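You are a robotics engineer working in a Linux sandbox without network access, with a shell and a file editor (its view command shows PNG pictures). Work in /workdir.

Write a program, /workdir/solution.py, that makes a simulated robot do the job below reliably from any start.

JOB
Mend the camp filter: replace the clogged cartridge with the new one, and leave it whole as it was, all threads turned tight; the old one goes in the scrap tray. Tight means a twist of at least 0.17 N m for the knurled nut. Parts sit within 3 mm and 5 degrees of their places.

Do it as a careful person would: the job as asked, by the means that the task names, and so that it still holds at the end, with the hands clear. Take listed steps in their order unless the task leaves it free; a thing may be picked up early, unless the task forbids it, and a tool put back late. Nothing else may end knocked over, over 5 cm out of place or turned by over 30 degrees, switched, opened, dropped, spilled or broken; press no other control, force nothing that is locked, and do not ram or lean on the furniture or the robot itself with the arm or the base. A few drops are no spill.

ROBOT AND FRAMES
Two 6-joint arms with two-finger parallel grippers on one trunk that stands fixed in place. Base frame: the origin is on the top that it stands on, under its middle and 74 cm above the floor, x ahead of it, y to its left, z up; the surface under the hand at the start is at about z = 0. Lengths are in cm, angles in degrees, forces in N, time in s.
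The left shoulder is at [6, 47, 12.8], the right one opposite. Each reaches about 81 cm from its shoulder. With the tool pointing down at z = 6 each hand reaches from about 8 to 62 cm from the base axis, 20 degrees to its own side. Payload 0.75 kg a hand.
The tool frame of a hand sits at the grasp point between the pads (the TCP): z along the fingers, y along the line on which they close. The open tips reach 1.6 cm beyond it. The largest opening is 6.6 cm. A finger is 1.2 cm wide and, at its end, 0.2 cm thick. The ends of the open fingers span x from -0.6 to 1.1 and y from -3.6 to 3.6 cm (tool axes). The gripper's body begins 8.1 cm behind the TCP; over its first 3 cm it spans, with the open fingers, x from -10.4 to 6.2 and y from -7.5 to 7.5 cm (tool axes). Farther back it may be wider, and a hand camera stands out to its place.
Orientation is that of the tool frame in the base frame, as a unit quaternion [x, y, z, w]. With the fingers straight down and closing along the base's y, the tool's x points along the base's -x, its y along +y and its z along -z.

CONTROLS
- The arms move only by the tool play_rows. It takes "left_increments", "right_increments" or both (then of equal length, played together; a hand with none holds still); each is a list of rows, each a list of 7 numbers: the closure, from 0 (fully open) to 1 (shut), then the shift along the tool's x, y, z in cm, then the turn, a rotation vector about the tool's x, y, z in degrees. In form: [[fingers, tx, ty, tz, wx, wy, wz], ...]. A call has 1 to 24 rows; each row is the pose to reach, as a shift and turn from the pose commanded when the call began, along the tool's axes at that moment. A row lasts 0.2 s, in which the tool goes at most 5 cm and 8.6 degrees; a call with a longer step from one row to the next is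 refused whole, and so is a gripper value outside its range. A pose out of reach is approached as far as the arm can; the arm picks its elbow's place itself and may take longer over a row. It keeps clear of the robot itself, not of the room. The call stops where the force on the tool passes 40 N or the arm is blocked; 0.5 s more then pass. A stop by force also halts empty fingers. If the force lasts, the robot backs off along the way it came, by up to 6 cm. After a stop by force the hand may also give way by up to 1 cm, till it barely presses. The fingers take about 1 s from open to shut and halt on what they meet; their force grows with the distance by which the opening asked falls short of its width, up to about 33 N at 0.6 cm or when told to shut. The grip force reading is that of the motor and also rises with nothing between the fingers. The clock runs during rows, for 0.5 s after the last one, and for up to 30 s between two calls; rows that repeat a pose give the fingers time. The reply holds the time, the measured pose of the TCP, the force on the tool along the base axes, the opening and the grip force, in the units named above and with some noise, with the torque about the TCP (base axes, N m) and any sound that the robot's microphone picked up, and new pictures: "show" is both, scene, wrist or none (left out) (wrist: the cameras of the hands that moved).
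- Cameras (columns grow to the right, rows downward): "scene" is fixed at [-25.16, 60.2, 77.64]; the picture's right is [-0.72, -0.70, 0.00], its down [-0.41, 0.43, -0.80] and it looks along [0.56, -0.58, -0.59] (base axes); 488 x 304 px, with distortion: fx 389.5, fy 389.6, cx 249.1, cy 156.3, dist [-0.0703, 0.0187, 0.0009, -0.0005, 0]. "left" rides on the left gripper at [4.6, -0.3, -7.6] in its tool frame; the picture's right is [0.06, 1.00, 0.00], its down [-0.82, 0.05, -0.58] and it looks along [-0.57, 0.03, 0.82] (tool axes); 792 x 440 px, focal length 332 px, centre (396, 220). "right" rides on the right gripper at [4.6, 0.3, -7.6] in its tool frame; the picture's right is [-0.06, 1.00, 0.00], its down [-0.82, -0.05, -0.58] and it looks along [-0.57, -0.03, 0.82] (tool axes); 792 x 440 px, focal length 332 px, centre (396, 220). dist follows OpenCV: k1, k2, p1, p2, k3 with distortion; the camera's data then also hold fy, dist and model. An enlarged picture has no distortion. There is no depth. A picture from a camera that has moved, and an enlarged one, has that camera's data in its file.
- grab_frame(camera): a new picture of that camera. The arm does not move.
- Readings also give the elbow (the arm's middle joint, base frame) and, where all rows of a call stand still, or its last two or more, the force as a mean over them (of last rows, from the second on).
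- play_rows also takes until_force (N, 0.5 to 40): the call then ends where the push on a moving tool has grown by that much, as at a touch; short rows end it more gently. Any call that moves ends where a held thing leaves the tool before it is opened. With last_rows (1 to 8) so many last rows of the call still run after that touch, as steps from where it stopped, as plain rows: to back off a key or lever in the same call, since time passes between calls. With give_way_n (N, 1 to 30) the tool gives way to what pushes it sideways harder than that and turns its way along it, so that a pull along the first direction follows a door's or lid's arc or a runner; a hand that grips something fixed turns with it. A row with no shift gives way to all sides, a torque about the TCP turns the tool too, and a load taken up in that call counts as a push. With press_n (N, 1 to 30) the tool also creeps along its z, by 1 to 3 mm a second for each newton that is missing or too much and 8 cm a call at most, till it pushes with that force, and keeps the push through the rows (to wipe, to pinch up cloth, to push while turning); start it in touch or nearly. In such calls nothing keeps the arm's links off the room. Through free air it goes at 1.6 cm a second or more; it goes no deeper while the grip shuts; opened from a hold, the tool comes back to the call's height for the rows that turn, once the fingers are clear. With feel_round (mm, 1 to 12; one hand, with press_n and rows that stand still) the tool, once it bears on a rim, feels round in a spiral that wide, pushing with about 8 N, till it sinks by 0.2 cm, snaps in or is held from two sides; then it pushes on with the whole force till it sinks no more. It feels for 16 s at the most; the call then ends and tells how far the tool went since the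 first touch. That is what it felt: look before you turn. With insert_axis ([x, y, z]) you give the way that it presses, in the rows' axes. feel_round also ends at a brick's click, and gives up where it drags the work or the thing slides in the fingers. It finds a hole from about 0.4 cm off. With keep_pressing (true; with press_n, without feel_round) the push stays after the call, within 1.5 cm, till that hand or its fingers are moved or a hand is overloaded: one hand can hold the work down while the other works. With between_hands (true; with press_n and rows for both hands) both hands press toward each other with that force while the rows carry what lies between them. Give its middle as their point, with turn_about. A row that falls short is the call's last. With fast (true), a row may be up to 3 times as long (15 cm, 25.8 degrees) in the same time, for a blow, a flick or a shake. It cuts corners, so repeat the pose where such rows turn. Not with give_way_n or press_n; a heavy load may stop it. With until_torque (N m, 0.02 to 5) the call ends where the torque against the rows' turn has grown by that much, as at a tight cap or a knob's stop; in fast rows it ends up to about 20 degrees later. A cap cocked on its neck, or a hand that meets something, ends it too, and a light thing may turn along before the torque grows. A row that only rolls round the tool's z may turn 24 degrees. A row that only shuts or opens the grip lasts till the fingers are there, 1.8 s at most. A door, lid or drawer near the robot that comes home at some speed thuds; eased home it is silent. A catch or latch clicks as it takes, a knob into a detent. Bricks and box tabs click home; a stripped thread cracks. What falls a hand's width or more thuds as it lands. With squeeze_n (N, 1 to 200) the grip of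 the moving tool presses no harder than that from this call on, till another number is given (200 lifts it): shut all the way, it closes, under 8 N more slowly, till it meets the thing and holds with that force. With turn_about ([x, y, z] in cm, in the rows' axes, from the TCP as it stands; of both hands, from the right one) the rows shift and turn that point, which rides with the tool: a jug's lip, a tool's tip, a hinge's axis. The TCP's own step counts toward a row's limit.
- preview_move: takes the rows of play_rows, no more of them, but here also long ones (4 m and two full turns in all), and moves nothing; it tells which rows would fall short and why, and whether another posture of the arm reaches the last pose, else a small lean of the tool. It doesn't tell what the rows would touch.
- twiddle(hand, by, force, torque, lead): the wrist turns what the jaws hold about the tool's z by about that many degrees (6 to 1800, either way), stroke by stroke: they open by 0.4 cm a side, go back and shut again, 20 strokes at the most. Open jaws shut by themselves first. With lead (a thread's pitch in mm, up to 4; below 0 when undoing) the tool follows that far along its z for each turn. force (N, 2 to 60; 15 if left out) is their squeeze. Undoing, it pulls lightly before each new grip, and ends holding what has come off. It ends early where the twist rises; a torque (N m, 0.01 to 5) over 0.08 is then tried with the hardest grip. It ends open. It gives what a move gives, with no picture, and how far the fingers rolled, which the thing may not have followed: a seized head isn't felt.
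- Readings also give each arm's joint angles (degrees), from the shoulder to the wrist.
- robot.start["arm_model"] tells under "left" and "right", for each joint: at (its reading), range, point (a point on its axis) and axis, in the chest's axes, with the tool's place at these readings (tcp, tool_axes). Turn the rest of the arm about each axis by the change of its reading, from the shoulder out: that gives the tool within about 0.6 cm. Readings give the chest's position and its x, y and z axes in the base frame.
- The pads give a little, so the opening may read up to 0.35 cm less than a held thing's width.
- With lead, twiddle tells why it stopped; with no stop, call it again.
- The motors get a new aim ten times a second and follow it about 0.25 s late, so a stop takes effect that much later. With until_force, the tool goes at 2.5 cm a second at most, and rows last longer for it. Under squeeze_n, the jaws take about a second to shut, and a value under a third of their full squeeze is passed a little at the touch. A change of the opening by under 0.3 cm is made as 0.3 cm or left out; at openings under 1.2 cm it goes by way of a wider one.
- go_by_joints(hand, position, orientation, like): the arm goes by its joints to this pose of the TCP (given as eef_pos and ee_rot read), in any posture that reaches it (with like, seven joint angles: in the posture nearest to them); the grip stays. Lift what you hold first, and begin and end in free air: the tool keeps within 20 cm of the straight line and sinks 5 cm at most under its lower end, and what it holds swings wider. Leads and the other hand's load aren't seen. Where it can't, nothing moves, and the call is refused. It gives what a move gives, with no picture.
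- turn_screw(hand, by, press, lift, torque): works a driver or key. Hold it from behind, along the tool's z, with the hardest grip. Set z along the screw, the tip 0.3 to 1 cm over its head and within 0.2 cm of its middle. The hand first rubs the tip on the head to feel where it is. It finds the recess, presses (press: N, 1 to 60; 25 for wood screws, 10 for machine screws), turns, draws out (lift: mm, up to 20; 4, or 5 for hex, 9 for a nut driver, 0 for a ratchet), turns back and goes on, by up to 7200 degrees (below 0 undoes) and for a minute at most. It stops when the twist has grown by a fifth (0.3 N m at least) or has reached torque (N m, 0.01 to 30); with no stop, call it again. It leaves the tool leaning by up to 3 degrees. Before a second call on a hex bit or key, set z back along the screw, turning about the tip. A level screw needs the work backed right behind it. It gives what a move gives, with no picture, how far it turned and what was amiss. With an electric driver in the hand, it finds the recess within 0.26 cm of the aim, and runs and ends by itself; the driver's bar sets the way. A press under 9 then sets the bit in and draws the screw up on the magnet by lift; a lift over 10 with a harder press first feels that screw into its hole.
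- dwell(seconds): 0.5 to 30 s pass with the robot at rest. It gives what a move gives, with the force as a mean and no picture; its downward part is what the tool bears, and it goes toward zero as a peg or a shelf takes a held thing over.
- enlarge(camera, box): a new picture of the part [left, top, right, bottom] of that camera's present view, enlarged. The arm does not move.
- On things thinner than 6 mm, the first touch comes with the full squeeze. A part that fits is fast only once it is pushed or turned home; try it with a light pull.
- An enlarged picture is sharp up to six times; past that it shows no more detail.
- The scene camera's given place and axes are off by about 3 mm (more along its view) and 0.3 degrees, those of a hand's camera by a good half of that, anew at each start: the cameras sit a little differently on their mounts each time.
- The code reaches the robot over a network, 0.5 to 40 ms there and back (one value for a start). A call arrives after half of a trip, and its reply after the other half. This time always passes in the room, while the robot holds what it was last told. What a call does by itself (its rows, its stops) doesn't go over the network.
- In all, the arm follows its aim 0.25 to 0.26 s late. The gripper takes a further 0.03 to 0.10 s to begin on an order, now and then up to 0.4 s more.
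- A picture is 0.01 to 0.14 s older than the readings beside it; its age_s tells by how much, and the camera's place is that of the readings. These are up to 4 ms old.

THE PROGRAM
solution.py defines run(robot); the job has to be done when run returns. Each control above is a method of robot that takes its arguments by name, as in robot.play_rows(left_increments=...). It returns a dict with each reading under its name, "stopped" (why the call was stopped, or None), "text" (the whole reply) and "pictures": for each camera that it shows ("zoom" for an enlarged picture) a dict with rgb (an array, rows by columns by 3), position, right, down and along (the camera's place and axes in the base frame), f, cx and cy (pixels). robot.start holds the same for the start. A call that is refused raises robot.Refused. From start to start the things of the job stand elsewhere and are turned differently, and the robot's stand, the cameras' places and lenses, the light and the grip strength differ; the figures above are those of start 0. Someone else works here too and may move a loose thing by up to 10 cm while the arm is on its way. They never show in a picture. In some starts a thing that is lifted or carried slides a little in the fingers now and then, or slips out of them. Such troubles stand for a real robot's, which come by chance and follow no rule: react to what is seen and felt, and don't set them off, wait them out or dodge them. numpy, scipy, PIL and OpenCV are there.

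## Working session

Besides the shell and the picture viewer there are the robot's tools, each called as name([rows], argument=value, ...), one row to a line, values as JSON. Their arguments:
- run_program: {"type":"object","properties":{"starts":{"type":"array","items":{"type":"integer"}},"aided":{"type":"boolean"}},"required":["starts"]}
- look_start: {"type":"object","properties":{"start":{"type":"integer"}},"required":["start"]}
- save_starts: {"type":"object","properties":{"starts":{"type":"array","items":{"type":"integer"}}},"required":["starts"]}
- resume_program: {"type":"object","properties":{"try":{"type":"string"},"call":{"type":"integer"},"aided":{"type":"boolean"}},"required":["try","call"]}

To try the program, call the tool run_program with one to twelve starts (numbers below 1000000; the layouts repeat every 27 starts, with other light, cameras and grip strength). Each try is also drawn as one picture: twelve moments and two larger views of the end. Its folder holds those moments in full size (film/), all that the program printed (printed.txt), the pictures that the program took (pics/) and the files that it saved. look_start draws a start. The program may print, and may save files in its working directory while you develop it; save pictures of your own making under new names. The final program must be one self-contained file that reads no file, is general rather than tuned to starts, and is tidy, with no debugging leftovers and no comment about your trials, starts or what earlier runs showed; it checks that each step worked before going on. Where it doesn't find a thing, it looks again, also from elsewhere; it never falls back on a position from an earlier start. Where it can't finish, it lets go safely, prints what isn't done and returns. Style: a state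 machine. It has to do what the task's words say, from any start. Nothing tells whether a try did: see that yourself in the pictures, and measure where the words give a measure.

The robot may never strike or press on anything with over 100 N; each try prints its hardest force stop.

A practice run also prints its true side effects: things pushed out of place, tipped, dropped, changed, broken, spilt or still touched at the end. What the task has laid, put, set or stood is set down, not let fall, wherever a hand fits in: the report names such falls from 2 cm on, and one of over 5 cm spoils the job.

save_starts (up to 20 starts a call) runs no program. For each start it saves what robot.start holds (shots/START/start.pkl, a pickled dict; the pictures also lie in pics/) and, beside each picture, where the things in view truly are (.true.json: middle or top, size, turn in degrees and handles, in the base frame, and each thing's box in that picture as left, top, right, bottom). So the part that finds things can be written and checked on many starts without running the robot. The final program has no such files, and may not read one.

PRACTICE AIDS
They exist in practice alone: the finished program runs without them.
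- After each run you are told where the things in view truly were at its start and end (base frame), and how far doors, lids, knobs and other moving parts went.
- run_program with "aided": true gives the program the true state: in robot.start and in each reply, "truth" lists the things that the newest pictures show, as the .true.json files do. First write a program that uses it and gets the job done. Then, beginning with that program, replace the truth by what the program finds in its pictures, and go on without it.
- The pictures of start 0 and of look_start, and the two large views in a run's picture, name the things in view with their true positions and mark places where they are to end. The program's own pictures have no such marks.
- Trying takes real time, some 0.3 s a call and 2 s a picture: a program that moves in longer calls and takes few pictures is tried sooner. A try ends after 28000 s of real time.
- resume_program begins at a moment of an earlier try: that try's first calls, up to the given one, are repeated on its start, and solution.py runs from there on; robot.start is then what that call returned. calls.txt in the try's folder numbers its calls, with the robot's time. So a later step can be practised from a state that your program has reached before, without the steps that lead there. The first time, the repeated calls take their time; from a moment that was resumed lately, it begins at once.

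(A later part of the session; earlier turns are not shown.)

```bash
cd /workdir && cat src/d_room.py src/e_work.py
```

```text
# ---------------------------------------------------------------- free space over the table

CELLS = np.stack(np.meshgrid(np.arange(-10.0, 75), np.arange(-75.0, 75), [0.0], indexing="ij"), -1)[:, :, 0]
TALL = 26.9
TRUNK = circle(6.5, TALL)


def footprint(cloud, margin=0):
    mask = np.zeros(CELLS.shape[:2], np.uint8)
    hull = cv2.convexHull(np.round((cloud - CELLS[0, 0])[:, 1::-1]).astype(np.int32))
    cv2.fillConvexPoly(mask, hull, 1)
    return cv2.dilate(mask, np.ones((2 * margin + 1,) * 2, np.uint8)) > 0


def chart(views, known):
    """Heights over the table, apart from the known things: 0 where it was seen bare, tall where something hid it."""
    bare = hidden = np.zeros(CELLS.shape[:2], bool)
    for view in views:
        pixels = view.project(CELLS)
        shown = view.shows(pixels, view.cover(known, 6)) & (view.depth(CELLS) > 5)
        shown &= np.linalg.norm(CELLS - view.camera.p, axis=-1) < 2 * view.camera.p[2]
        table = is_table(np.mean([view.colours(pixels + shift) for shift in 1.5 * circle(1, 0, 6)[:, :2]], 0))
        bare, hidden = bare | (shown & table), hidden | (shown & ~table)
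    near_known = np.any([footprint(cloud, 3) for cloud in known], 0)
    block = np.ones((3, 3), np.uint8)
    bare = cv2.morphologyEx((bare | near_known).astype(np.uint8), cv2.MORPH_OPEN, block)
    bare = cv2.morphologyEx(bare, cv2.MORPH_CLOSE, block) > 0
    return np.where(bare, 0, np.where(hidden, TALL, 0.5))


class Room:
    """Tells how far points are, sideways, from anything that stands as high as they."""

    def __init__(self, heights, things):
        for cloud in things + [TRUNK]:
            heights = np.maximum(heights, footprint(cloud) * min(cloud[:, 2].max(), TALL))
        self.gaps = np.array([cv2.distanceTransform((heights <= z).astype(np.uint8), cv2.DIST_L2, 5) for z in range(28)])

    def gap(self, points):
        index = np.round(np.atleast_2d(points) - CELLS[0, 0] - 1.5 * UP).astype(int)
        x, y, z = np.clip(index, 0, [CELLS.shape[0] - 1, CELLS.shape[1] - 1, 27]).T
        return min(float(self.gaps[z, x, y].min()), 50) - 0.5

    def approach(self, arm, kind, point, yaws=None, leans=None):
        """The best way to hold a thing that stands at a point: (free space round the hand, yaw, lean)."""
        bearing, cloud = arm.bearing(point), hand_cloud(kind.opening)
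        best, best_score = (-np.inf, bearing, kind.lean), -np.inf
        for lean in leans or [kind.lean]:
            for yaw in yaws or bearing + np.array([0, 20, -20, 40, -40, 65, -65, 90, -90]):
                hand = upright(point, yaw) @ kind.grasp(lean)
                if arm.joints(hand.raised(3)) is not None and arm.joints(hand) is not None:
                    gap = min(self.gap(hand(cloud)), 3.5)
                    score = gap - 0.01 * abs(wrap(yaw - bearing)) - 0.02 * lean
                    if score > best_score:
                        best, best_score = (gap, yaw, lean), score
                    if gap == 3.5:
                        break
        return best


# ---------------------------------------------------------------- seeing and handling the things

FILTER, TABLE = "filter", "table"
STANDING = np.array([0.8, 0.8, 0.15, 0.05, 0.05, 6])
STROKE, PITCH, THREAD = 300, 0.1, 0.6
HOVER = 0.35
NUDGES = np.vstack([np.zeros((2, 3)), circle(0.16, 0, 4), circle(0.26, 0, 6)])


class Part:
    """A thing of the job. It is on the filter, on the table or in an arm's hand, and has its local pose there.

    seat: its place on the filter; gates: how high over that it meets what it has to go over.
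    """

    def __init__(self, name, kind, seat=(0, 0, 0), gates=(), on=FILTER):
        self.name, self.kind, self.seat, self.gates = name, kind, np.array(seat, float), gates
        self.on, self.local = on, Pose(seat) if on == FILTER else None


class Bench:
    """The two arms, the things, and what can be done with them."""

    def __init__(self, robot):
        self.belief = Belief()
        self.arm, self.helper = Arm(robot, "right", self.belief), Arm(robot, "left", self.belief)
        self.old = Part("clogged cartridge", CARTRIDGE, (0, 0, 3.8), [1.4])
        self.new = Part("new cartridge", CARTRIDGE, (0, 0, 3.8), [1.4], on=TABLE)
        self.tray = Part("scrap tray", TRAY, on=TABLE)
        self.yoke = Part("yoke", YOKE, (0, 0, 17), [1.7])
        self.stack = [Part("seal ring", RING, (0, 0, 10.8), [1.6]), Part("carbon block", BLOCK, (0, 0, 11.6), [0.8]),
                      Part("strainer", STRAINER, (0, 0, 14), [0.8]), Part("dome", DOME, (0, 0, 3), [12, 0.8]), self.yoke]
        self.nuts = [Part("near nut", NUT, (-ROD_OFFSET, 0, 18), [0.75]), Part("far nut", NUT, (ROD_OFFSET, 0, 18), [0.75])]
        self.parts = [self.tray, self.old, self.new] + self.stack + self.nuts
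        self.heights = np.zeros(CELLS.shape[:2])

    # where things are

    def frame(self, on):
        return self.belief.filter() if on == FILTER else Pose() if on == TABLE else on.pose()

    def pose(self, part):
        return self.frame(part.on) @ part.local

    def note(self, part, on, pose):
        part.on, part.local = on, self.frame(on).inverse() @ pose

    def cloud(self, part):
        return self.pose(part)(part.kind.body)

    def others(self, *but):
        return [part for part in self.parts if part not in but and part.local is not None]

    def held(self, arm):
        return next((part for part in self.parts if part.on is arm), None)

    def hang(self, arm):
        """How far the hand and its load reach under the TCP."""
        part = self.held(arm)
        return max(arm.pose().p[2] - self.cloud(part)[:, 2].min(), FINGERTIP) if part else FINGERTIP

    def clouds(self, *but):
        """All that stands on the table."""
        loose = [self.cloud(part) for part in self.others(*but) if part.on == TABLE]
        return loose + [self.belief.filter()(cloud) for cloud in (BASE.body, FRAME)]

    def room(self, *but, extra=()):
        return Room(self.heights, self.clouds(*but) + list(extra))

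    # looking

    def in_front(self, view, part):
        def depth(thing):
            return view.depth(self.pose(thing)(thing.kind.height * UP))
        return [self.cloud(other) for other in self.others(part) if depth(other) < depth(part) - 0.5]

    def sees_filter(self, arm, view, search=14):
        nuts = [nut for nut in self.nuts if nut.on == FILTER]
        edges = BASE.edges + ROD_EDGES + [NUT_HOLE.shifted(nut.local.p) for nut in nuts]
        blockers = [self.cloud(part) for part in self.others(self.tray, *nuts)]
        return arm.learn_from_filter(view, edges, blockers, search)

    def look_at_filter(self, arm):
        view = arm.look()
        if not self.sees_filter(arm, view):
            self.belief.filter_moved(1.5, 6)
            if not self.sees_filter(arm, view, search=60):
                raise Trouble("the filter is not where it was")
        return view

    def sees(self, view, part, spread=STANDING, search=16):
        """Refine a thing's pose from a picture, if it is there."""
        spread = np.multiply(spread, [1, 1, 1, 1, 1, 0.01 if part.kind.is_round else 1])
        sight = locate(view, part.kind.edges, self.pose(part), spread, self.in_front(view, part), search)
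        if sight.sure:
            self.note(part, part.on, sight.pose)
        return sight.sure

    def spot(self, views, part):
        """Search these pictures for a thing that stands somewhere on the table."""
        kind, sights = part.kind, []
        colour, z, area = kind.patch
        for view in views:
            blockers = self.clouds(part)
            for guess, size, _ in view.patches(colour, z, blockers):
                if 0.45 * area < size < 2.2 * area:
                    spread = [1, 1, 0.15, 0.05, 0.05, 0.05 if kind.is_round else 8]
                    sights.append(locate(view, kind.edges, guess, spread, search=14))
        sights = [sight for sight in sights if sight.sure and sight.share > 0.6]
        if sights:
            self.note(part, TABLE, max(sights, key=lambda sight: sight.share * sight.matched ** 0.25).pose)
        return bool(sights)

    def lookouts(self, arm, point=None):
        """Poses from which to look for a thing: first those round the point, then all over the arm's side."""
        if point is not None:
            bearing, distance = arm.bearing(point), arm.distance(point)
            for aside, back in ((0, 5), (0, 15), (15, 10), (-15, 10)):
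                near = np.clip(distance - back, 22, 46)
                yield arm.out(bearing + aside, near, 24, np.clip(2 * (distance - back - near), -10, 30))
        inward = -np.sign(arm.shoulder[1])
        for bearing, lean in ((0, -8), (0, 20), (35, 20), (35, -8), (68, -8), (68, 24)):
            yield arm.out(inward * bearing, 23 + 0.2 * lean, 30, lean)

    def find(self, arm, part):
        """Look for a thing on the table, from one place after the other."""
        point = None if part.local is None else self.pose(part).p
        for lookout in self.lookouts(arm, point):
            arm.travel(lookout, self.hang(arm))
            view = arm.look()
            if part.local is not None and self.sees(view, part) or self.spot([view], part):
                return
        raise Trouble(f"the {part.name} is nowhere to be seen")

    def inspect(self, arm, part, view):
        """Measure how a part lies in the fingers."""
        before = part.local
        if not self.sees(view, part, [0.4, 0.4, 0.4, 3, 3, 3]):
            raise Trouble(f"the {part.name} is not seen in the hand")
        if angle_between(before.axis, part.local.axis) < np.clip(20 / part.kind.height, 1.5, 4):
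            part.local = before
            self.sees(view, part, [0.4, 0.4, 0.4, 0.03, 0.03, 3])

    # taking and putting

    def work_yaw(self, part):
        """The hand's yaw on the filter: along the yoke for that, else such that it stays clear of the rods."""
        pose = self.belief.filter()
        aside = 30 * np.sign(wrap(self.arm.bearing(pose.p) - pose.yaw))
        return pose.yaw + aside * part.kind.is_round

    def close_on(self, arm, part, yaw, lean=None):
        """Come down on a part, looking on the way, and shut the fingers on it."""
        kind = part.kind

        def grasp():
            pose = self.pose(part)
            return upright(pose.p, yaw if kind.is_round else yaw + wrap(pose.yaw - yaw, 180)) @ kind.grasp(lean)

        arm.open(kind.opening)
        arm.travel(grasp().raised(min(kind.height - kind.tips, 1.5) + 1))
        for _ in range(2):
            view = self.look_at_filter(arm) if part.on == FILTER else arm.look()
            if not self.sees(view, part):
                raise Trouble(f"the {part.name} is not under the hand")
            arm.move(grasp().raised(max(arm.pose().p[2] - grasp().p[2] - 3, 0)), speed=0.6)
        arm.settle(grasp())
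        arm.shut(kind.squeeze)
        if not -0.5 < arm.width - kind.width < 0.25:
            raise Trouble(f"the fingers did not close well on the {part.name}")
        return grasp() @ kind.grasp(lean).inverse()

    def take(self, arm, part, leans=None):
        """Pick a part up from the filter or the table."""
        if part.on == FILTER:
            yaw, lean, guided = self.work_yaw(part), None, part.gates[0] + 0.5
        else:
            self.find(arm, part)
            pose, guided = self.pose(part), 1.0
            yaws = None if part.kind.is_round else [pose.yaw, pose.yaw + 180]
            gap, yaw, lean = self.room(part).approach(arm, part.kind, pose.p, yaws, leans)
            if gap < 0:
                raise Trouble(f"there is no room for the hand at the {part.name}")
        was_on_filter = part.on == FILTER
        self.note(part, arm, self.close_on(arm, part, yaw, lean))
        arm.move(arm.pose().raised(guided), speed=0.3 + 0.05 * guided, free=False)
        if was_on_filter:
            self.belief.filter_moved(0.05, 0.2)
        arm.rise(self.hang(arm))

    def touch_down(self, arm):
        """Lower the hand till its load bears on something."""
        for _ in range(8):
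            if arm.nod(0.35) < 0.15:
                return arm.relax()
        raise Trouble("nothing was felt under the load")

    def let_go(self, arm, part, on):
        pose = self.pose(part)
        arm.open(part.kind.opening)
        self.note(part, on, upright(pose.p, pose.yaw))
        arm.move(arm.pose().raised(min(part.kind.height - part.kind.tips, 1.5) + 1), speed=0.6)

    def set_down(self, arm, part, point, yaw):
        """Stand a held part on the table or in the tray, and see that it stays there."""
        def goal():
            return upright(point, yaw) @ part.local.inverse()

        arm.travel(goal().raised(3.5), self.hang(arm))
        self.inspect(arm, part, arm.look())
        arm.move(goal().raised(0.3), speed=0.8)
        self.touch_down(arm)
        self.let_go(arm, part, TABLE)
        part.local.p[2] = point[2]
        if not self.sees(arm.look(), part):
            raise Trouble(f"the {part.name} did not stay where it was put")

    def free_spot(self, arm, part, extra=()):
        """A place to put a part down, roomy and not far from the filter: (point, yaw)."""
        room, kind, middle = self.room(part, extra=extra), part.kind, self.belief.filter().p
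        spots = [flat(arm.out(bearing, distance, 0).p) for bearing in range(-80, 81, 4) for distance in range(26, 45, 2)]

        def merit(point):
            outline = upright(point, arm.bearing(point))(kind.body) * [1, 1, 0]
            return min(room.gap(outline), 7 + 0.4 * kind.height) - 0.06 * span(point - middle)

        for point in sorted(spots, key=merit, reverse=True)[:60]:
            yaws = None if kind.is_round else [arm.bearing(point)]
            gap, yaw, _ = room.approach(arm, kind, point, yaws)
            if gap > 2.5 and room.gap(np.linspace(point, middle, 12) + 23 * UP) > 5:
                return point, yaw
        raise Trouble(f"there is no room to put the {part.name} down")

    def park(self, arm, part, extra=()):
        self.set_down(arm, part, *self.free_spot(arm, part, extra))

    def seat(self, part, yaw):
        """Where a part is to sit; the small ones go on the spigot of the one below, wherever that has settled."""
        point = part.seat.copy()
        below = {self.stack[0]: self.new, self.stack[1]: self.new, self.stack[2]: self.stack[1]}.get(part)
        if below:
            point[:2] = np.clip(below.local.p[:2], -0.2, 0.2)
        return upright(self.belief.filter()(point), yaw if part.kind.is_round else self.belief.filter().yaw)

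    def line_up(self, part, yaw, gate, nudge):
        """Hold a part just over what it has to go on to, so that a dip of the arm takes it there."""
        arm = self.arm

        def goal():
            return self.seat(part, yaw).shifted(gate * UP + nudge) @ part.local.inverse()

        arm.move(goal().raised(HOVER + 0.3), speed=1)
        self.inspect(arm, part, self.look_at_filter(arm))
        arm.follow([arm.reach(goal()) - arm.dip(HOVER)])
        arm.settle(goal(), part.local.p, arm.dip(HOVER))

    def hold_over(self, part, yaw):
        arm = self.arm
        arm.rise(self.hang(arm))
        self.inspect(arm, part, arm.look())
        arm.travel(self.seat(part, yaw).raised(part.gates[0] + 2) @ part.local.inverse(), self.hang(arm))
        self.inspect(arm, part, self.look_at_filter(arm))

    def fit(self, part):
        """Put a held part in its place on the filter."""
        arm, yaw = self.arm, self.work_yaw(part)
        self.hold_over(part, yaw)
        for gate in part.gates:
            for nudge in NUDGES:
                self.line_up(part, yaw, gate, nudge)
                if arm.nod(HOVER + 0.2) > HOVER - 0.05 and arm.nod(0.4) > 0.22:
                    break
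                arm.nod(-HOVER - 0.3)
                self.belief.filter_moved(0.05, 0.2)
            else:
                raise Trouble(f"the {part.name} would not go on")
        left = self.pose(part).p[2] - part.seat[2]
        if left > 0.4:
            arm.move(arm.pose().raised(0.2 - left), speed=0.4, free=False)
        self.touch_down(arm)
        self.belief.filter_moved(0.05, 0.2)
        self.inspect(arm, part, self.look_at_filter(arm))
        if not self.sits(part):
            raise Trouble(f"the {part.name} did not go all the way down")
        self.let_go(arm, part, FILTER)
        if not self.sees(self.look_at_filter(arm), part) or not self.sits(part):
            raise Trouble(f"the {part.name} does not sit right")

    def sits(self, part):
        pose = self.belief.filter().inverse() @ self.pose(part)
        return span(pose.p - part.seat) < 0.45 and abs(pose.p[2] - part.seat[2]) < 0.4

    # the nuts

    def nut_grasp(self, nut, roll):
        point = self.pose(nut).p
        return upright(point, self.arm.bearing(point) - roll) @ NUT.grasp()

    def come_to_nut(self, nut, roll):
        arm = self.arm
        arm.open(NUT.opening)
        arm.travel(self.nut_grasp(nut, 0).raised(2.2))
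        self.look_at_filter(arm)
        arm.move(self.nut_grasp(nut, 0), speed=0.6)
        for angle in (0, -roll, -roll / 2.5, roll / 2.5):
            arm.roll(angle - arm.q[5])
            self.look_at_filter(arm)

    def grip_nut(self, nut, roll, squeeze):
        """Roll the open hand, centre it on the nut and shut it."""
        arm = self.arm
        arm.roll(roll - arm.q[5])
        self.look_at_filter(arm)
        goal = self.nut_grasp(nut, roll)
        arm.settle(goal)
        arm.shut(squeeze)
        if not -0.5 < arm.width - NUT.width < 0.25:
            raise Trouble(f"the fingers did not close well on the {nut.name}")

    def turn_nut(self, nut, by, speed=22):
        before = self.arm.q[5]
        stopped = self.arm.roll(by, speed)
        rise = nut.local.p[2] - nut.seat[2] - PITCH * (self.arm.q[5] - before) / 360
        nut.local.p[2] = nut.seat[2] + np.clip(rise, 0, THREAD)
        if stopped:
            raise Trouble(f"turning the {nut.name} was stopped: {stopped}")

    def release_nut(self):
        self.arm.relax()
        self.arm.open(NUT.opening)
        self.belief.filter_moved(0.08, 0.4)

    def comes_off(self):
        """A light pull on the nut in the fingers."""
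        return self.arm.nod(-0.5) < -0.22

    def unscrew(self, nut):
        arm = self.arm
        self.come_to_nut(nut, STROKE / 2)
        for _ in range(14):
            at_end = nut.local.p[2] > nut.seat[2] + THREAD - 0.03
            self.grip_nut(nut, STROKE / 2, NUT.squeeze)
            self.turn_nut(nut, -STROKE)
            if at_end and self.comes_off():
                nut.on, nut.local = arm, NUT.grasp().inverse()
                arm.move(arm.pose().raised(1), speed=0.4)
                arm.rise(self.hang(arm))
                self.belief.filter_moved(0.08, 0.4)
                return self.inspect(arm, nut, arm.look())
            self.release_nut()
        raise Trouble(f"the {nut.name} does not come off")

    def start_nut(self, nut):
        """Set a held nut on its rod and turn it till the thread holds."""
        arm = self.arm
        yaw = arm.bearing(self.seat(nut, 0).p) + STROKE / 2
        self.hold_over(nut, yaw)
        for nudge in NUDGES:
            self.line_up(nut, yaw, nut.gates[0], 0.7 * nudge)
            arm.nod(HOVER + 0.4)
            if arm.roll(STROKE + 15):
                raise Trouble(f"turning the {nut.name} was stopped")
            self.belief.filter_moved(0.08, 0.4)
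            arm.relax()
            if not self.comes_off():
                nut.on, nut.local = FILTER, Pose(nut.seat + (THREAD - 0.06) * UP)
                return self.release_nut()
            arm.nod(-0.6)
            arm.roll(-STROKE - 15)
        raise Trouble(f"the {nut.name} does not take the thread")

    def tighten(self, nut, twist):
        """Turn a nut on, in ever smaller steps, till the wrist feels this twist."""
        arm = self.arm
        for _ in range(14):
            far = nut.local.p[2] - nut.seat[2] > 1.8 * PITCH
            self.grip_nut(nut, -STROKE / 2, NUT.squeeze if far else 200)
            reached = False
            while not reached and arm.q[5] < STROKE / 2 - 10:
                self.turn_nut(nut, STROKE if far else 20 if arm.twist < 0.13 else 5)
                reached = arm.twist >= twist
            self.release_nut()
            if reached:
                nut.local = Pose(nut.seat)
                return
        raise Trouble(f"the {nut.name} does not get tight")
```

```bash
cd /workdir && cat src/f_job.py dev/dbg2.py dev/mk.sh dev/off.py dev/ov.py
```

```text
# ---------------------------------------------------------------- the job, as a state machine

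WORKING_REACH = 50.5
SNUG, TIGHT = 0.13, 0.32
HELPER_LEANS = [0, 15, 30, 42]


class Job(Bench):
    """Each state does one step and returns the next state."""

    def __init__(self, robot):
        super().__init__(robot)
        self.home = None
        self.done = set()

    def survey(self):
        """Find the filter, calibrate both arms on it, and chart the table."""
        arms, views = (self.helper, self.arm), {}
        for arm in arms:
            arm.take_command()
            arm.open()
            arm.rest()
        for arm in arms:
            arm.gain, views[arm] = 1.0, []
            for lookout in self.lookouts(arm):
                arm.travel(lookout)
                views[arm].append(arm.look())
            arm.gain = table_gain([view.image for view in views[arm]])
            for view in views[arm]:
                view.image *= arm.gain
            arm.learn_from_fingers(views[arm][-1])
            views[arm] += self.calibrate(arm, views[arm])
            arm.rest()
        for arm in arms:
            for view in views[arm]:
                view.camera = arm.camera(view.q)
        views = views[self.arm] + views[self.helper]
        for part in (self.tray, self.new):
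            if not self.spot(views, part):
                raise Trouble(f"the {part.name} is nowhere to be seen")
        self.heights = chart(views, self.clouds())
        self.helper, self.arm = sorted(arms, key=lambda arm: arm.distance(self.pose(self.tray).p))
        pose = self.belief.filter()
        bearing = self.arm.bearing(pose.p)
        self.home = upright(pose.p, bearing + wrap(pose.yaw - bearing, 180))
        self.belief.filter_moved(0, 0, to=self.home)
        return self.make_room

    def base_patch(self, views):
        colour, z, area = BASE.patch
        patches = [patch for view in views for patch in view.patches(colour, z) if 0.35 * area < patch[1] < 1.6 * area]
        if not patches:
            raise Trouble("the filter is nowhere to be seen")
        return min(patches, key=lambda patch: abs(patch[1] - area))[0]

    def calibrate(self, arm, overview):
        """Look at the filter from several sides."""
        point = self.base_patch(overview).p if self.home is None else self.belief.filter().p
        bearing, distance, views, fixes = arm.bearing(point), arm.distance(point), [], 0
        for back, z, aside, lean in ((15, 29, 0, 0), (11, 25, 35, 8), (11, 25, -35, 8), (20, 23, 0, 20)):
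            lookout = arm.out(bearing, min(distance - back, 47), z)
            lean += 1.5 * max(distance - back - 47, 0)
            arm.travel(Pose(lookout.p, pointing_down(bearing + aside, lean)))
            views.append(arm.look())
            arm.learn_from_fingers(views[-1])
            if self.home is None:
                self.home = self.base_patch(views)
                self.belief.filter_moved(3, 6, to=self.home)
            fixes += self.sees_filter(arm, views[-1], search=60 if fixes < 2 else 20)
        if fixes < 3:
            self.home = None
            raise Trouble("the filter could not be measured")
        return views

    def work_place(self):
        """The nearest place along the filter's length at which the upright hand reaches both nuts."""
        for shift in np.arange(0, 25, 0.5):
            place = self.home @ Pose([-shift, 0, 0])
            if self.arm.distance(place([ROD_OFFSET, 0, 0])) <= WORKING_REACH:
                return place
        raise Trouble("the filter cannot be brought within reach")

    def make_room(self):
        """Move the new cartridge aside if it stands where the filter has to go."""
        arm, new = self.arm, self.new
        track = [np.vstack([pose(cloud) for pose in (self.home, self.work_place())]) for cloud in (BASE.body, FRAME)]
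        room, point = self.room(new, extra=track), self.pose(new).p
        if new.on is arm or room.gap(point) < 6.5 or room.approach(arm, CARTRIDGE, point)[0] < 2.5:
            if new.on is not arm:
                self.take(arm, new)
            self.park(arm, new, track)
        return self.draw_near

    def slide(self, place):
        """Draw the filter over the table by its yoke."""
        arm = self.arm
        for _ in range(3):
            pose = self.belief.filter()
            if span(place.p - pose.p) < 1 and abs(wrap(place.yaw - pose.yaw)) < 6:
                return
            ends = [end.raised(self.yoke.seat[2] + 2.5) for end in (pose, place)]
            leans = [lean for lean in range(0, 40, 3) if all(arm.joints(end @ YOKE.grasp(lean)) is not None for end in ends)]
            if not leans:
                raise Trouble("the filter is out of reach")
            self.close_on(arm, self.yoke, pose.yaw, leans[0])
            grip = arm.pose().inverse() @ self.belief.filter()
            try:
                arm.move(place @ grip.inverse(), speed=0.6, free=False)
            finally:
                self.belief.filter_moved(0.7, 3, to=arm.pose() @ grip)
            arm.relax()
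            arm.open(YOKE.opening)
            arm.move(arm.pose().raised(4), speed=1)
            self.view_filter()
        raise Trouble("the filter does not slide to where it should")

    def view_filter(self):
        point = self.belief.filter().p
        self.arm.travel(self.arm.out(self.arm.bearing(point), min(self.arm.distance(point) - 12, 47), 25, 8))
        return self.look_at_filter(self.arm)

    def draw_near(self):
        self.slide(self.work_place())
        return self.take_apart

    def take_apart(self):
        """Take off the topmost part and park it."""
        part = next((part for part in self.nuts + self.stack[::-1] if part.on != TABLE), None)
        if part is None:
            return self.take_out_old
        if part.on == FILTER:
            self.unscrew(part) if part in self.nuts else self.take(self.arm, part)
        self.park(self.arm, part)
        return self.take_apart

    def tray_leans(self, room):
        point = flat(self.pose(self.tray).p) + TRAY_FLOOR * UP
        return [lean for lean in HELPER_LEANS if room.approach(self.helper, CARTRIDGE, point, leans=[lean])[0] > 0]

    def relay_spot(self):
        """A place on the table that both arms reach: (point, yaw of the working hand)."""
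        room, options = self.room(self.old, self.tray), []
        leans = self.tray_leans(room)
        for point in CELLS[::2, ::2].reshape(-1, 3):
            if leans and self.arm.distance(point) < 57 and self.helper.distance(point) < 68 and room.gap(point) > 4.5:
                gap, yaw, _ = room.approach(self.arm, CARTRIDGE, point)
                other_gap, _, lean = room.approach(self.helper, CARTRIDGE, point, leans=leans) if gap > 1 else (0, 0, 0)
                if other_gap > 1:
                    reach = max(self.arm.distance(point), self.helper.distance(point), 50)
                    options.append((gap + other_gap + 0.4 * min(room.gap(point), 8) - 0.04 * lean - 0.1 * reach, point, yaw))
        if not options:
            raise Trouble("there is no place where both arms reach")
        return max(options, key=lambda option: option[0])[1:]

    def take_out_old(self):
        """Stand the clogged cartridge where the other arm can get it."""
        if self.old.on == FILTER:
            self.take(self.arm, self.old)
        if self.old.on is self.arm:
            self.set_down(self.arm, self.old, *self.relay_spot())
        self.arm.rest()
        return self.scrap_old

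    def scrap_old(self):
        helper, old = self.helper, self.old
        if old.on is not helper:
            self.find(helper, self.tray)
            self.take(helper, old, self.tray_leans(self.room(old, self.tray)))
        self.find(helper, self.tray)
        point = flat(self.pose(self.tray).p) + TRAY_FLOOR * UP
        lean = angle_between(old.local.axis, -UP)
        self.set_down(helper, old, point, self.room(old, self.tray).approach(helper, CARTRIDGE, point, leans=[lean])[1])
        self.done.add("scrapped")
        helper.rest()
        return self.put_together

    def put_together(self):
        """Put the next part on."""
        part = next((part for part in [self.new] + self.stack if part.on != FILTER or not self.sits(part)), None)
        if part is None:
            return self.start_nuts
        if part.on is not self.arm:
            self.take(self.arm, part)
        self.fit(part)
        return self.put_together

    def start_nuts(self):
        """Put the next nut on and run it down."""
        nut = next((nut for nut in self.nuts if nut not in self.done), None)
        if nut is None:
            return self.tighten_nuts
        if nut.on == TABLE:
            self.take(self.arm, nut)
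        if nut.on == FILTER:
            self.come_to_nut(nut, -STROKE / 2)
        else:
            self.start_nut(nut)
        self.tighten(nut, SNUG)
        self.done.add(nut)
        return self.start_nuts

    def tighten_nuts(self):
        for nut in self.nuts[::-1] + self.nuts[1:]:
            self.come_to_nut(nut, -STROKE / 2)
            self.tighten(nut, TIGHT)
        self.done.add("tight")
        return self.put_back

    def put_back(self):
        self.slide(self.home)
        self.arm.rest()
        return None

    def run(self, state=None):
        state = state or self.survey
        while state:
            state = self.step(state)

    def step(self, state):
        return state()


def run(robot):
    Job(robot).run()


# ======== development only
import pickle, time, zlib, os, traceback, functools, json
np.set_printoptions(precision=2, suppress=True, linewidth=250)
_LOG = open('log.txt', 'w')
NAMES = {'dome': 'filter dome', 'yoke': 'yoke bar', 'strainer': 'strainer disc', 'near nut': 'knurled nut', 'far nut': 'knurled nut'}
class Spy:
    def __init__(s, robot):
        s._r = robot; s.start = robot.start; s.Refused = robot.Refused; s.n = 0; s.clock = 0; s.truth = {}; s.last = robot.start; s.pics = 0
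        s.note(robot.start)
    def note(s, r):
        s.clock = r.get('clock', s.clock)
        if 'right_force' in r: s.last = r
        if 'truth' in r:
            T = {}
            for x in r['truth']: T.setdefault(x['name'], []).append(x)
            s.truth = T
    def __getattr__(s, name):
        def call(**kw):
            try: r = getattr(s._r, name)(**kw)
            except s.Refused as e:
                log('  REFUSED', name, e); raise
            s.n += 1; s.note(r)
            extra = [l for l in r.get('text', '').split('\n') if l and not l.startswith(('left_', 'right_', 'clock', 'chest', 'left joints', 'right joints')) and 'times; it has' not in l and l != 'taken']
            if extra or r.get('stopped'): log('  ROBOT:', name, r.get('stopped'), extra)
            return r
        return call
SPY = [None]; DEPTH = [0]; JOB = [None]
def log(*a):
    print('[%d %.0fs]' % (SPY[0].n, SPY[0].clock) + ' ' * DEPTH[0], *a, file=_LOG); _LOG.flush()
def true_of(part):
    T = SPY[0].truth.get(NAMES.get(part.name, part.name), [])
    if not T or part.local is None: return ''
    P = JOB[0].pose(part); mid = P(UP * part.kind.height / 2)
    t = min(T, key=lambda x: np.linalg.norm(np.array(x['centre']) - mid))
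    s = 'true %s tilt %s err %s' % (t['centre'], t['tilt'], mid - t['centre'])
    if not part.kind.is_round: s += ' yaw err %.1f' % wrap(P.yaw - t['yaw'], 180)
    return s
def true_filter():
    T = SPY[0].truth.get('filter base'); F = JOB[0].belief.filter()
    return 'F %s %.1f' % (F.p[:2], F.yaw) + (' err %s %.1f tilt %s' % (F.p[:2] - T[0]['centre'][:2], wrap(F.yaw - T[0]['yaw'], 180), T[0]['tilt']) if T else '')
def keep(view, tag, **more):
    d = dict(view.__dict__); d['image'] = cv2.imencode('.jpg', np.clip(d['image'], 0, 255).astype(np.uint8), [1, 95])[1]; d['camera'] = (view.camera.p, view.camera.R); d.update(more)
    open('v%04d_%s.pkl' % (view.n, tag.replace(' ', '_')), 'wb').write(zlib.compress(pickle.dumps(d), 1))
def short(a):
    if isinstance(a, Part): return a.name
    if isinstance(a, Arm): return a.name[0]
    if isinstance(a, Pose): return 'P%s' % a.p
    if isinstance(a, (View, list)): return ''
    if isinstance(a, float): return '%.2f' % a
    return str(a)
def hook(cls, name, before=None, after=None):
    f = getattr(cls, name)
    @functools.wraps(f)
    def g(self, *a, **k):
        if before: log(name, *[short(x) for x in a]); DEPTH[0] += 1
        try: r = f(self, *a, **k)
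        finally:
            if before: DEPTH[0] -= 1
        if after: after(self, r, *a, **k)
        return r
    setattr(cls, name, g)
for n in 'take set_down fit unscrew start_nut tighten find slide line_up close_on calibrate'.split(): hook(Job, n, before=True)
_locate = locate; LAST = [None]
def locate(*a, **k):
    LAST[0] = _locate(*a, **k); return LAST[0]
def ms(): return '%d/%.2f' % (LAST[0].matched, LAST[0].share)
def _look(arm, view):
    view.n = SPY[0].n; view.truth = SPY[0].truth; view.hand = (arm.pose().p, arm.pose().R); view.arm = arm.name; view.width = arm.width
    view.parts = {p.name: (str(getattr(p.on, 'name', p.on)), JOB[0].pose(p).p, JOB[0].pose(p).R) for p in JOB[0].parts if p.local is not None}
    view.filter = JOB[0].belief.state[24:].copy()
    if KEEP: keep(view, arm.name[0])
hook(Arm, 'look', after=_look)
hook(Job, 'sees_filter', after=lambda j, r, arm, view, **k: log('filter', arm.name[0], r, ms(), true_filter(), arm.errors()))
hook(Job, 'sees', after=lambda j, r, view, part, *a, **k: log('sees', part.name, r, ms(), part.local.p, 'tilt', LAST[0].pose.axis[:2] * 57.3, true_of(part)))
hook(Job, 'spot', after=lambda j, r, views, part: log('spot', part.name, r, part.local and part.local.p, true_of(part)))
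def F(arm): r = SPY[0].last; return 'F %s' % r[arm.name + '_force']
hook(Arm, 'nod', after=lambda a, r, d: log('nod %.2f -> %.2f' % (d, r), 'z %.2f' % a.pose().p[2], F(a)))
hook(Arm, 'shut', after=lambda a, r, s: log('shut', a.width, SPY[0].last[a.name + '_finger_force'], F(a)))
hook(Arm, 'roll', after=lambda a, r, by, *x, **k: a.closure == 1 and log('roll %.0f' % by, 'q6 %.1f lag %.1f twist %.2f' % (a.q[5], a.command[5] - a.q[5], a.twist), a.width, F(a)))
hook(Arm, 'settle', after=lambda a, r, goal, point=(0, 0, 0), after=0: log('settled', a.pose(a.q + after)(point) - goal(point), goal.to(a.pose(a.q + after))[3:], 'short', a.shortfall[:, :3].ravel()))
KEEP = True
KINDS = dict(NUT=NUT, YOKE=YOKE, DOME=DOME, STRAINER=STRAINER, BLOCK=BLOCK, RING=RING, CARTRIDGE=CARTRIDGE, TRAY=TRAY)
def dump(job, state):
    class P(pickle.Pickler):
        def persistent_id(s, o):
            if o is SPY[0]: return ('robot', 0)
            if isinstance(o, Kind): return ('kind', next(k for k, v in KINDS.items() if v is o))
            if isinstance(o, type) and o.__name__ in ('Arm', 'Belief', 'Part', 'Pose'): return ('class', o.__name__)
    with open('s%04d_%s.pk' % (SPY[0].n, state.__name__), 'wb') as f: P(f).dump((job.__dict__, state.__name__, SPY[0].n))
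def undump(path):
    class U(pickle.Unpickler):
        def persistent_load(s, i): return SPY[0] if i[0] == 'robot' else KINDS[i[1]] if i[0] == 'kind' else globals()[i[1]]
    d, name, n = U(open(path, 'rb')).load(); job = Job.__new__(Job); job.__dict__.update(d); SPY[0].n = n
    return job, getattr(job, name)
_step = Job.step
def step(job, state):
    dump(job, state); log('== STATE', state.__name__, time.strftime('%H:%M:%S'))
    if state.__name__ == STOP_AT: return None
    return _step(job, state)
Job.step = step
RESUME = None; STOP_AT = None
def run(robot):
    SPY[0] = Spy(robot)
    try:
        if RESUME:
            job, state = undump('/workdir/runs/' + RESUME); JOB[0] = job
            job.run(state)
        else:
            JOB[0] = Job(SPY[0]); JOB[0].run()
    except Exception:
        log(traceback.format_exc()); print(traceback.format_exc().split('\n')[-2])
    print('calls', SPY[0].n, 'clock', SPY[0].clock)
#!/bin/sh
# usage: mk.sh final | mk.sh "python lines"
cd /workdir; cat src/a_geom.py src/b_vision.py src/b2_models.py src/c_arm.py src/d_room.py src/e_work.py src/f_job.py > solution.py
if [ "$1" != final ]; then cat dev/dbg2.py >> solution.py; printf "%b\n" "$1" >> solution.py; fi
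python3 -m py_compile solution.py && python3 -c "import os;os.chdir('/tmp');exec(open('/workdir/solution.py').read())"
import pickle,zlib,glob,sys,os
import numpy as np
for f in ['/workdir/src/a_geom.py','/workdir/src/b_vision.py','/workdir/src/b2_models.py','/workdir/src/c_arm.py','/workdir/src/d_room.py','/workdir/src/e_work.py','/workdir/src/f_job.py']: exec(open(f).read())
np.set_printoptions(precision=2, suppress=True, linewidth=220)
from PIL import Image
def load(f):
    d=pickle.loads(zlib.decompress(open(f,'rb').read())); v=View.__new__(View); v.__dict__.update(d)
    v.image=(cv2.imdecode(v.image,1) if v.image.ndim<3 else v.image).astype(np.float32); v.camera=Pose(*d['camera']); return v
def sheet(ims,cols,out='/workdir/pics/m.png'):
    h=max(i.shape[0] for i in ims); w=max(i.shape[1] for i in ims); rows=(len(ims)+cols-1)//cols
    W=np.zeros((h*rows,w*cols,3),np.uint8)
    for k,i in enumerate(ims): W[k//cols*h:k//cols*h+i.shape[0],k%cols*w:k%cols*w+i.shape[1]]=i
    Image.fromarray(W).save(out)
def ortho(v,origin,ex,ey,xr,yr,px=25,gamma=1.0,grid=1):
    xs=np.arange(xr[0],xr[1],1/px); ys=np.arange(yr[1],yr[0],-1/px)
    P=origin+xs[None,:,None]*ex+ys[:,None,None]*ey
    im=np.nan_to_num(v.colours(v.project(P))); im=(255*(im/255)**gamma).astype(np.uint8).copy()
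    ov=im.copy()
    for x in np.arange(np.ceil(xr[0]),xr[1],grid):
        c=int(round((x-xr[0])*px)); cv2.line(ov,(c,0),(c,len(ys)),(255,0,0) if x%5==0 else (255,255,0),1)
    for y in np.arange(np.ceil(yr[0]),yr[1],grid):
        c=int(round((yr[1]-y)*px)); cv2.line(ov,(0,c),(len(xs),c),(255,0,0) if y%5==0 else (255,255,0),1)
    return cv2.addWeighted(im,.7,ov,.3,0)
def draw(v,edges,pose,s=None,blockers=()):
    im=np.clip(v.image,0,255).astype(np.uint8).copy(); k=2
    im=cv2.resize(im,None,fx=k,fy=k,interpolation=cv2.INTER_CUBIC)
    for e,P,px,n in traced(v,edges,pose,v.cover(blockers)):
        for p in px: cv2.circle(im,tuple(np.round((p+.5)*k-.5).astype(int)),0,(255,255,0),-1)
    if s is not None:
        for p in s.pixels: cv2.circle(im,tuple(np.round((p+.5)*k-.5).astype(int)),1,(255,0,255),-1)
    return im
def crop(im,v,P,m=25,size=420):
    px=v.project(P)*2; lo=np.maximum(px.min(0)-m,0).astype(int); hi=np.minimum(px.max(0)+m,im.shape[1::-1]).astype(int)
    c=im[lo[1]:hi[1],lo[0]:hi[0]]; s=size/max(c.shape[:2]); return cv2.resize(c,None,fx=s,fy=s,interpolation=cv2.INTER_AREA)
KINDS = dict(NUT=NUT, YOKE=YOKE, DOME=DOME, STRAINER=STRAINER, BLOCK=BLOCK, RING=RING, CARTRIDGE=CARTRIDGE, TRAY=TRAY)
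def undump(path):
    class U(pickle.Unpickler):
        def persistent_load(s, i): return None if i[0] == 'robot' else KINDS[i[1]] if i[0] == 'kind' else globals()[i[1]]
    d, name, n = U(open(path, 'rb')).load(); job = Job.__new__(Job); job.__dict__.update(d); return job
def chart_image(j,k=5,hands=()):
    H=j.heights; im=np.zeros(H.shape+(3,),np.uint8); im[H==0]=(200,190,160); im[H==.5]=(90,90,90); im[H>1]=(255,255,255)
    im=cv2.resize(im,None,fx=k,fy=k,interpolation=cv2.INTER_NEAREST)
    def poly(c,col): cv2.polylines(im,[cv2.convexHull(np.round(((c-CELLS[0,0])[:,1::-1]+.5)*k).astype(np.int32))],True,col,1)
    for c in j.clouds(): poly(c,(0,0,255))
    for c in hands: poly(c,(255,0,0))
    return np.ascontiguousarray(im[::-1,::-1])
exec(open('/workdir/dev/off.py').read())
# usage: ov.py cols size run:call:part ...   (draws the stored pose refitted)
K={'new cartridge':CARTRIDGE,'clogged cartridge':CARTRIDGE,'near nut':NUT,'far nut':NUT,'yoke':YOKE,'dome':DOME,'strainer':STRAINER,'carbon block':BLOCK,'seal ring':RING,'scrap tray':TRAY}
def vload(run,n): return load(glob.glob('/workdir/runs/%s/v%04d_*.pkl'%(run,int(n)))[0])
if __name__=='__main__':
  ims=[]; size=int(sys.argv[2])
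  for a in sys.argv[3:]:
    run,n,part=a.split(':'); v=vload(run,n)
    if part=='F':
        F=upright([*v.filter[:2],0],v.filter[2]); bl=[Pose(p,R)(K[k].body) for k,(on,p,R) in v.parts.items() if K[k] not in (NUT,TRAY)]
        im=draw(v,BASE.edges+ROD_EDGES,F,None,bl); im=cv2.resize(im,None,fx=size/792,fy=size/792,interpolation=cv2.INTER_AREA)
    elif part=='-': im=cv2.resize(np.clip(v.image,0,255).astype(np.uint8),None,fx=size/396,fy=size/396,interpolation=cv2.INTER_AREA)
    else:
        k=next(k for k in K if part in k); on,p,R=v.parts[k]; P=Pose(p,R)
        s=locate(v,K[k].edges,P,[.5,.5,.5,3,3,3],search=16); print(a,P.to(s.pose),s.matched,round(s.share,2))
        im=crop(draw(v,K[k].edges,s.pose,s),v,s.pose(K[k].body),size=size)
    cv2.putText(im,a,(4,14),0,.45,(255,0,255),1); ims.append(im)
  sheet(ims,int(sys.argv[1]))
```

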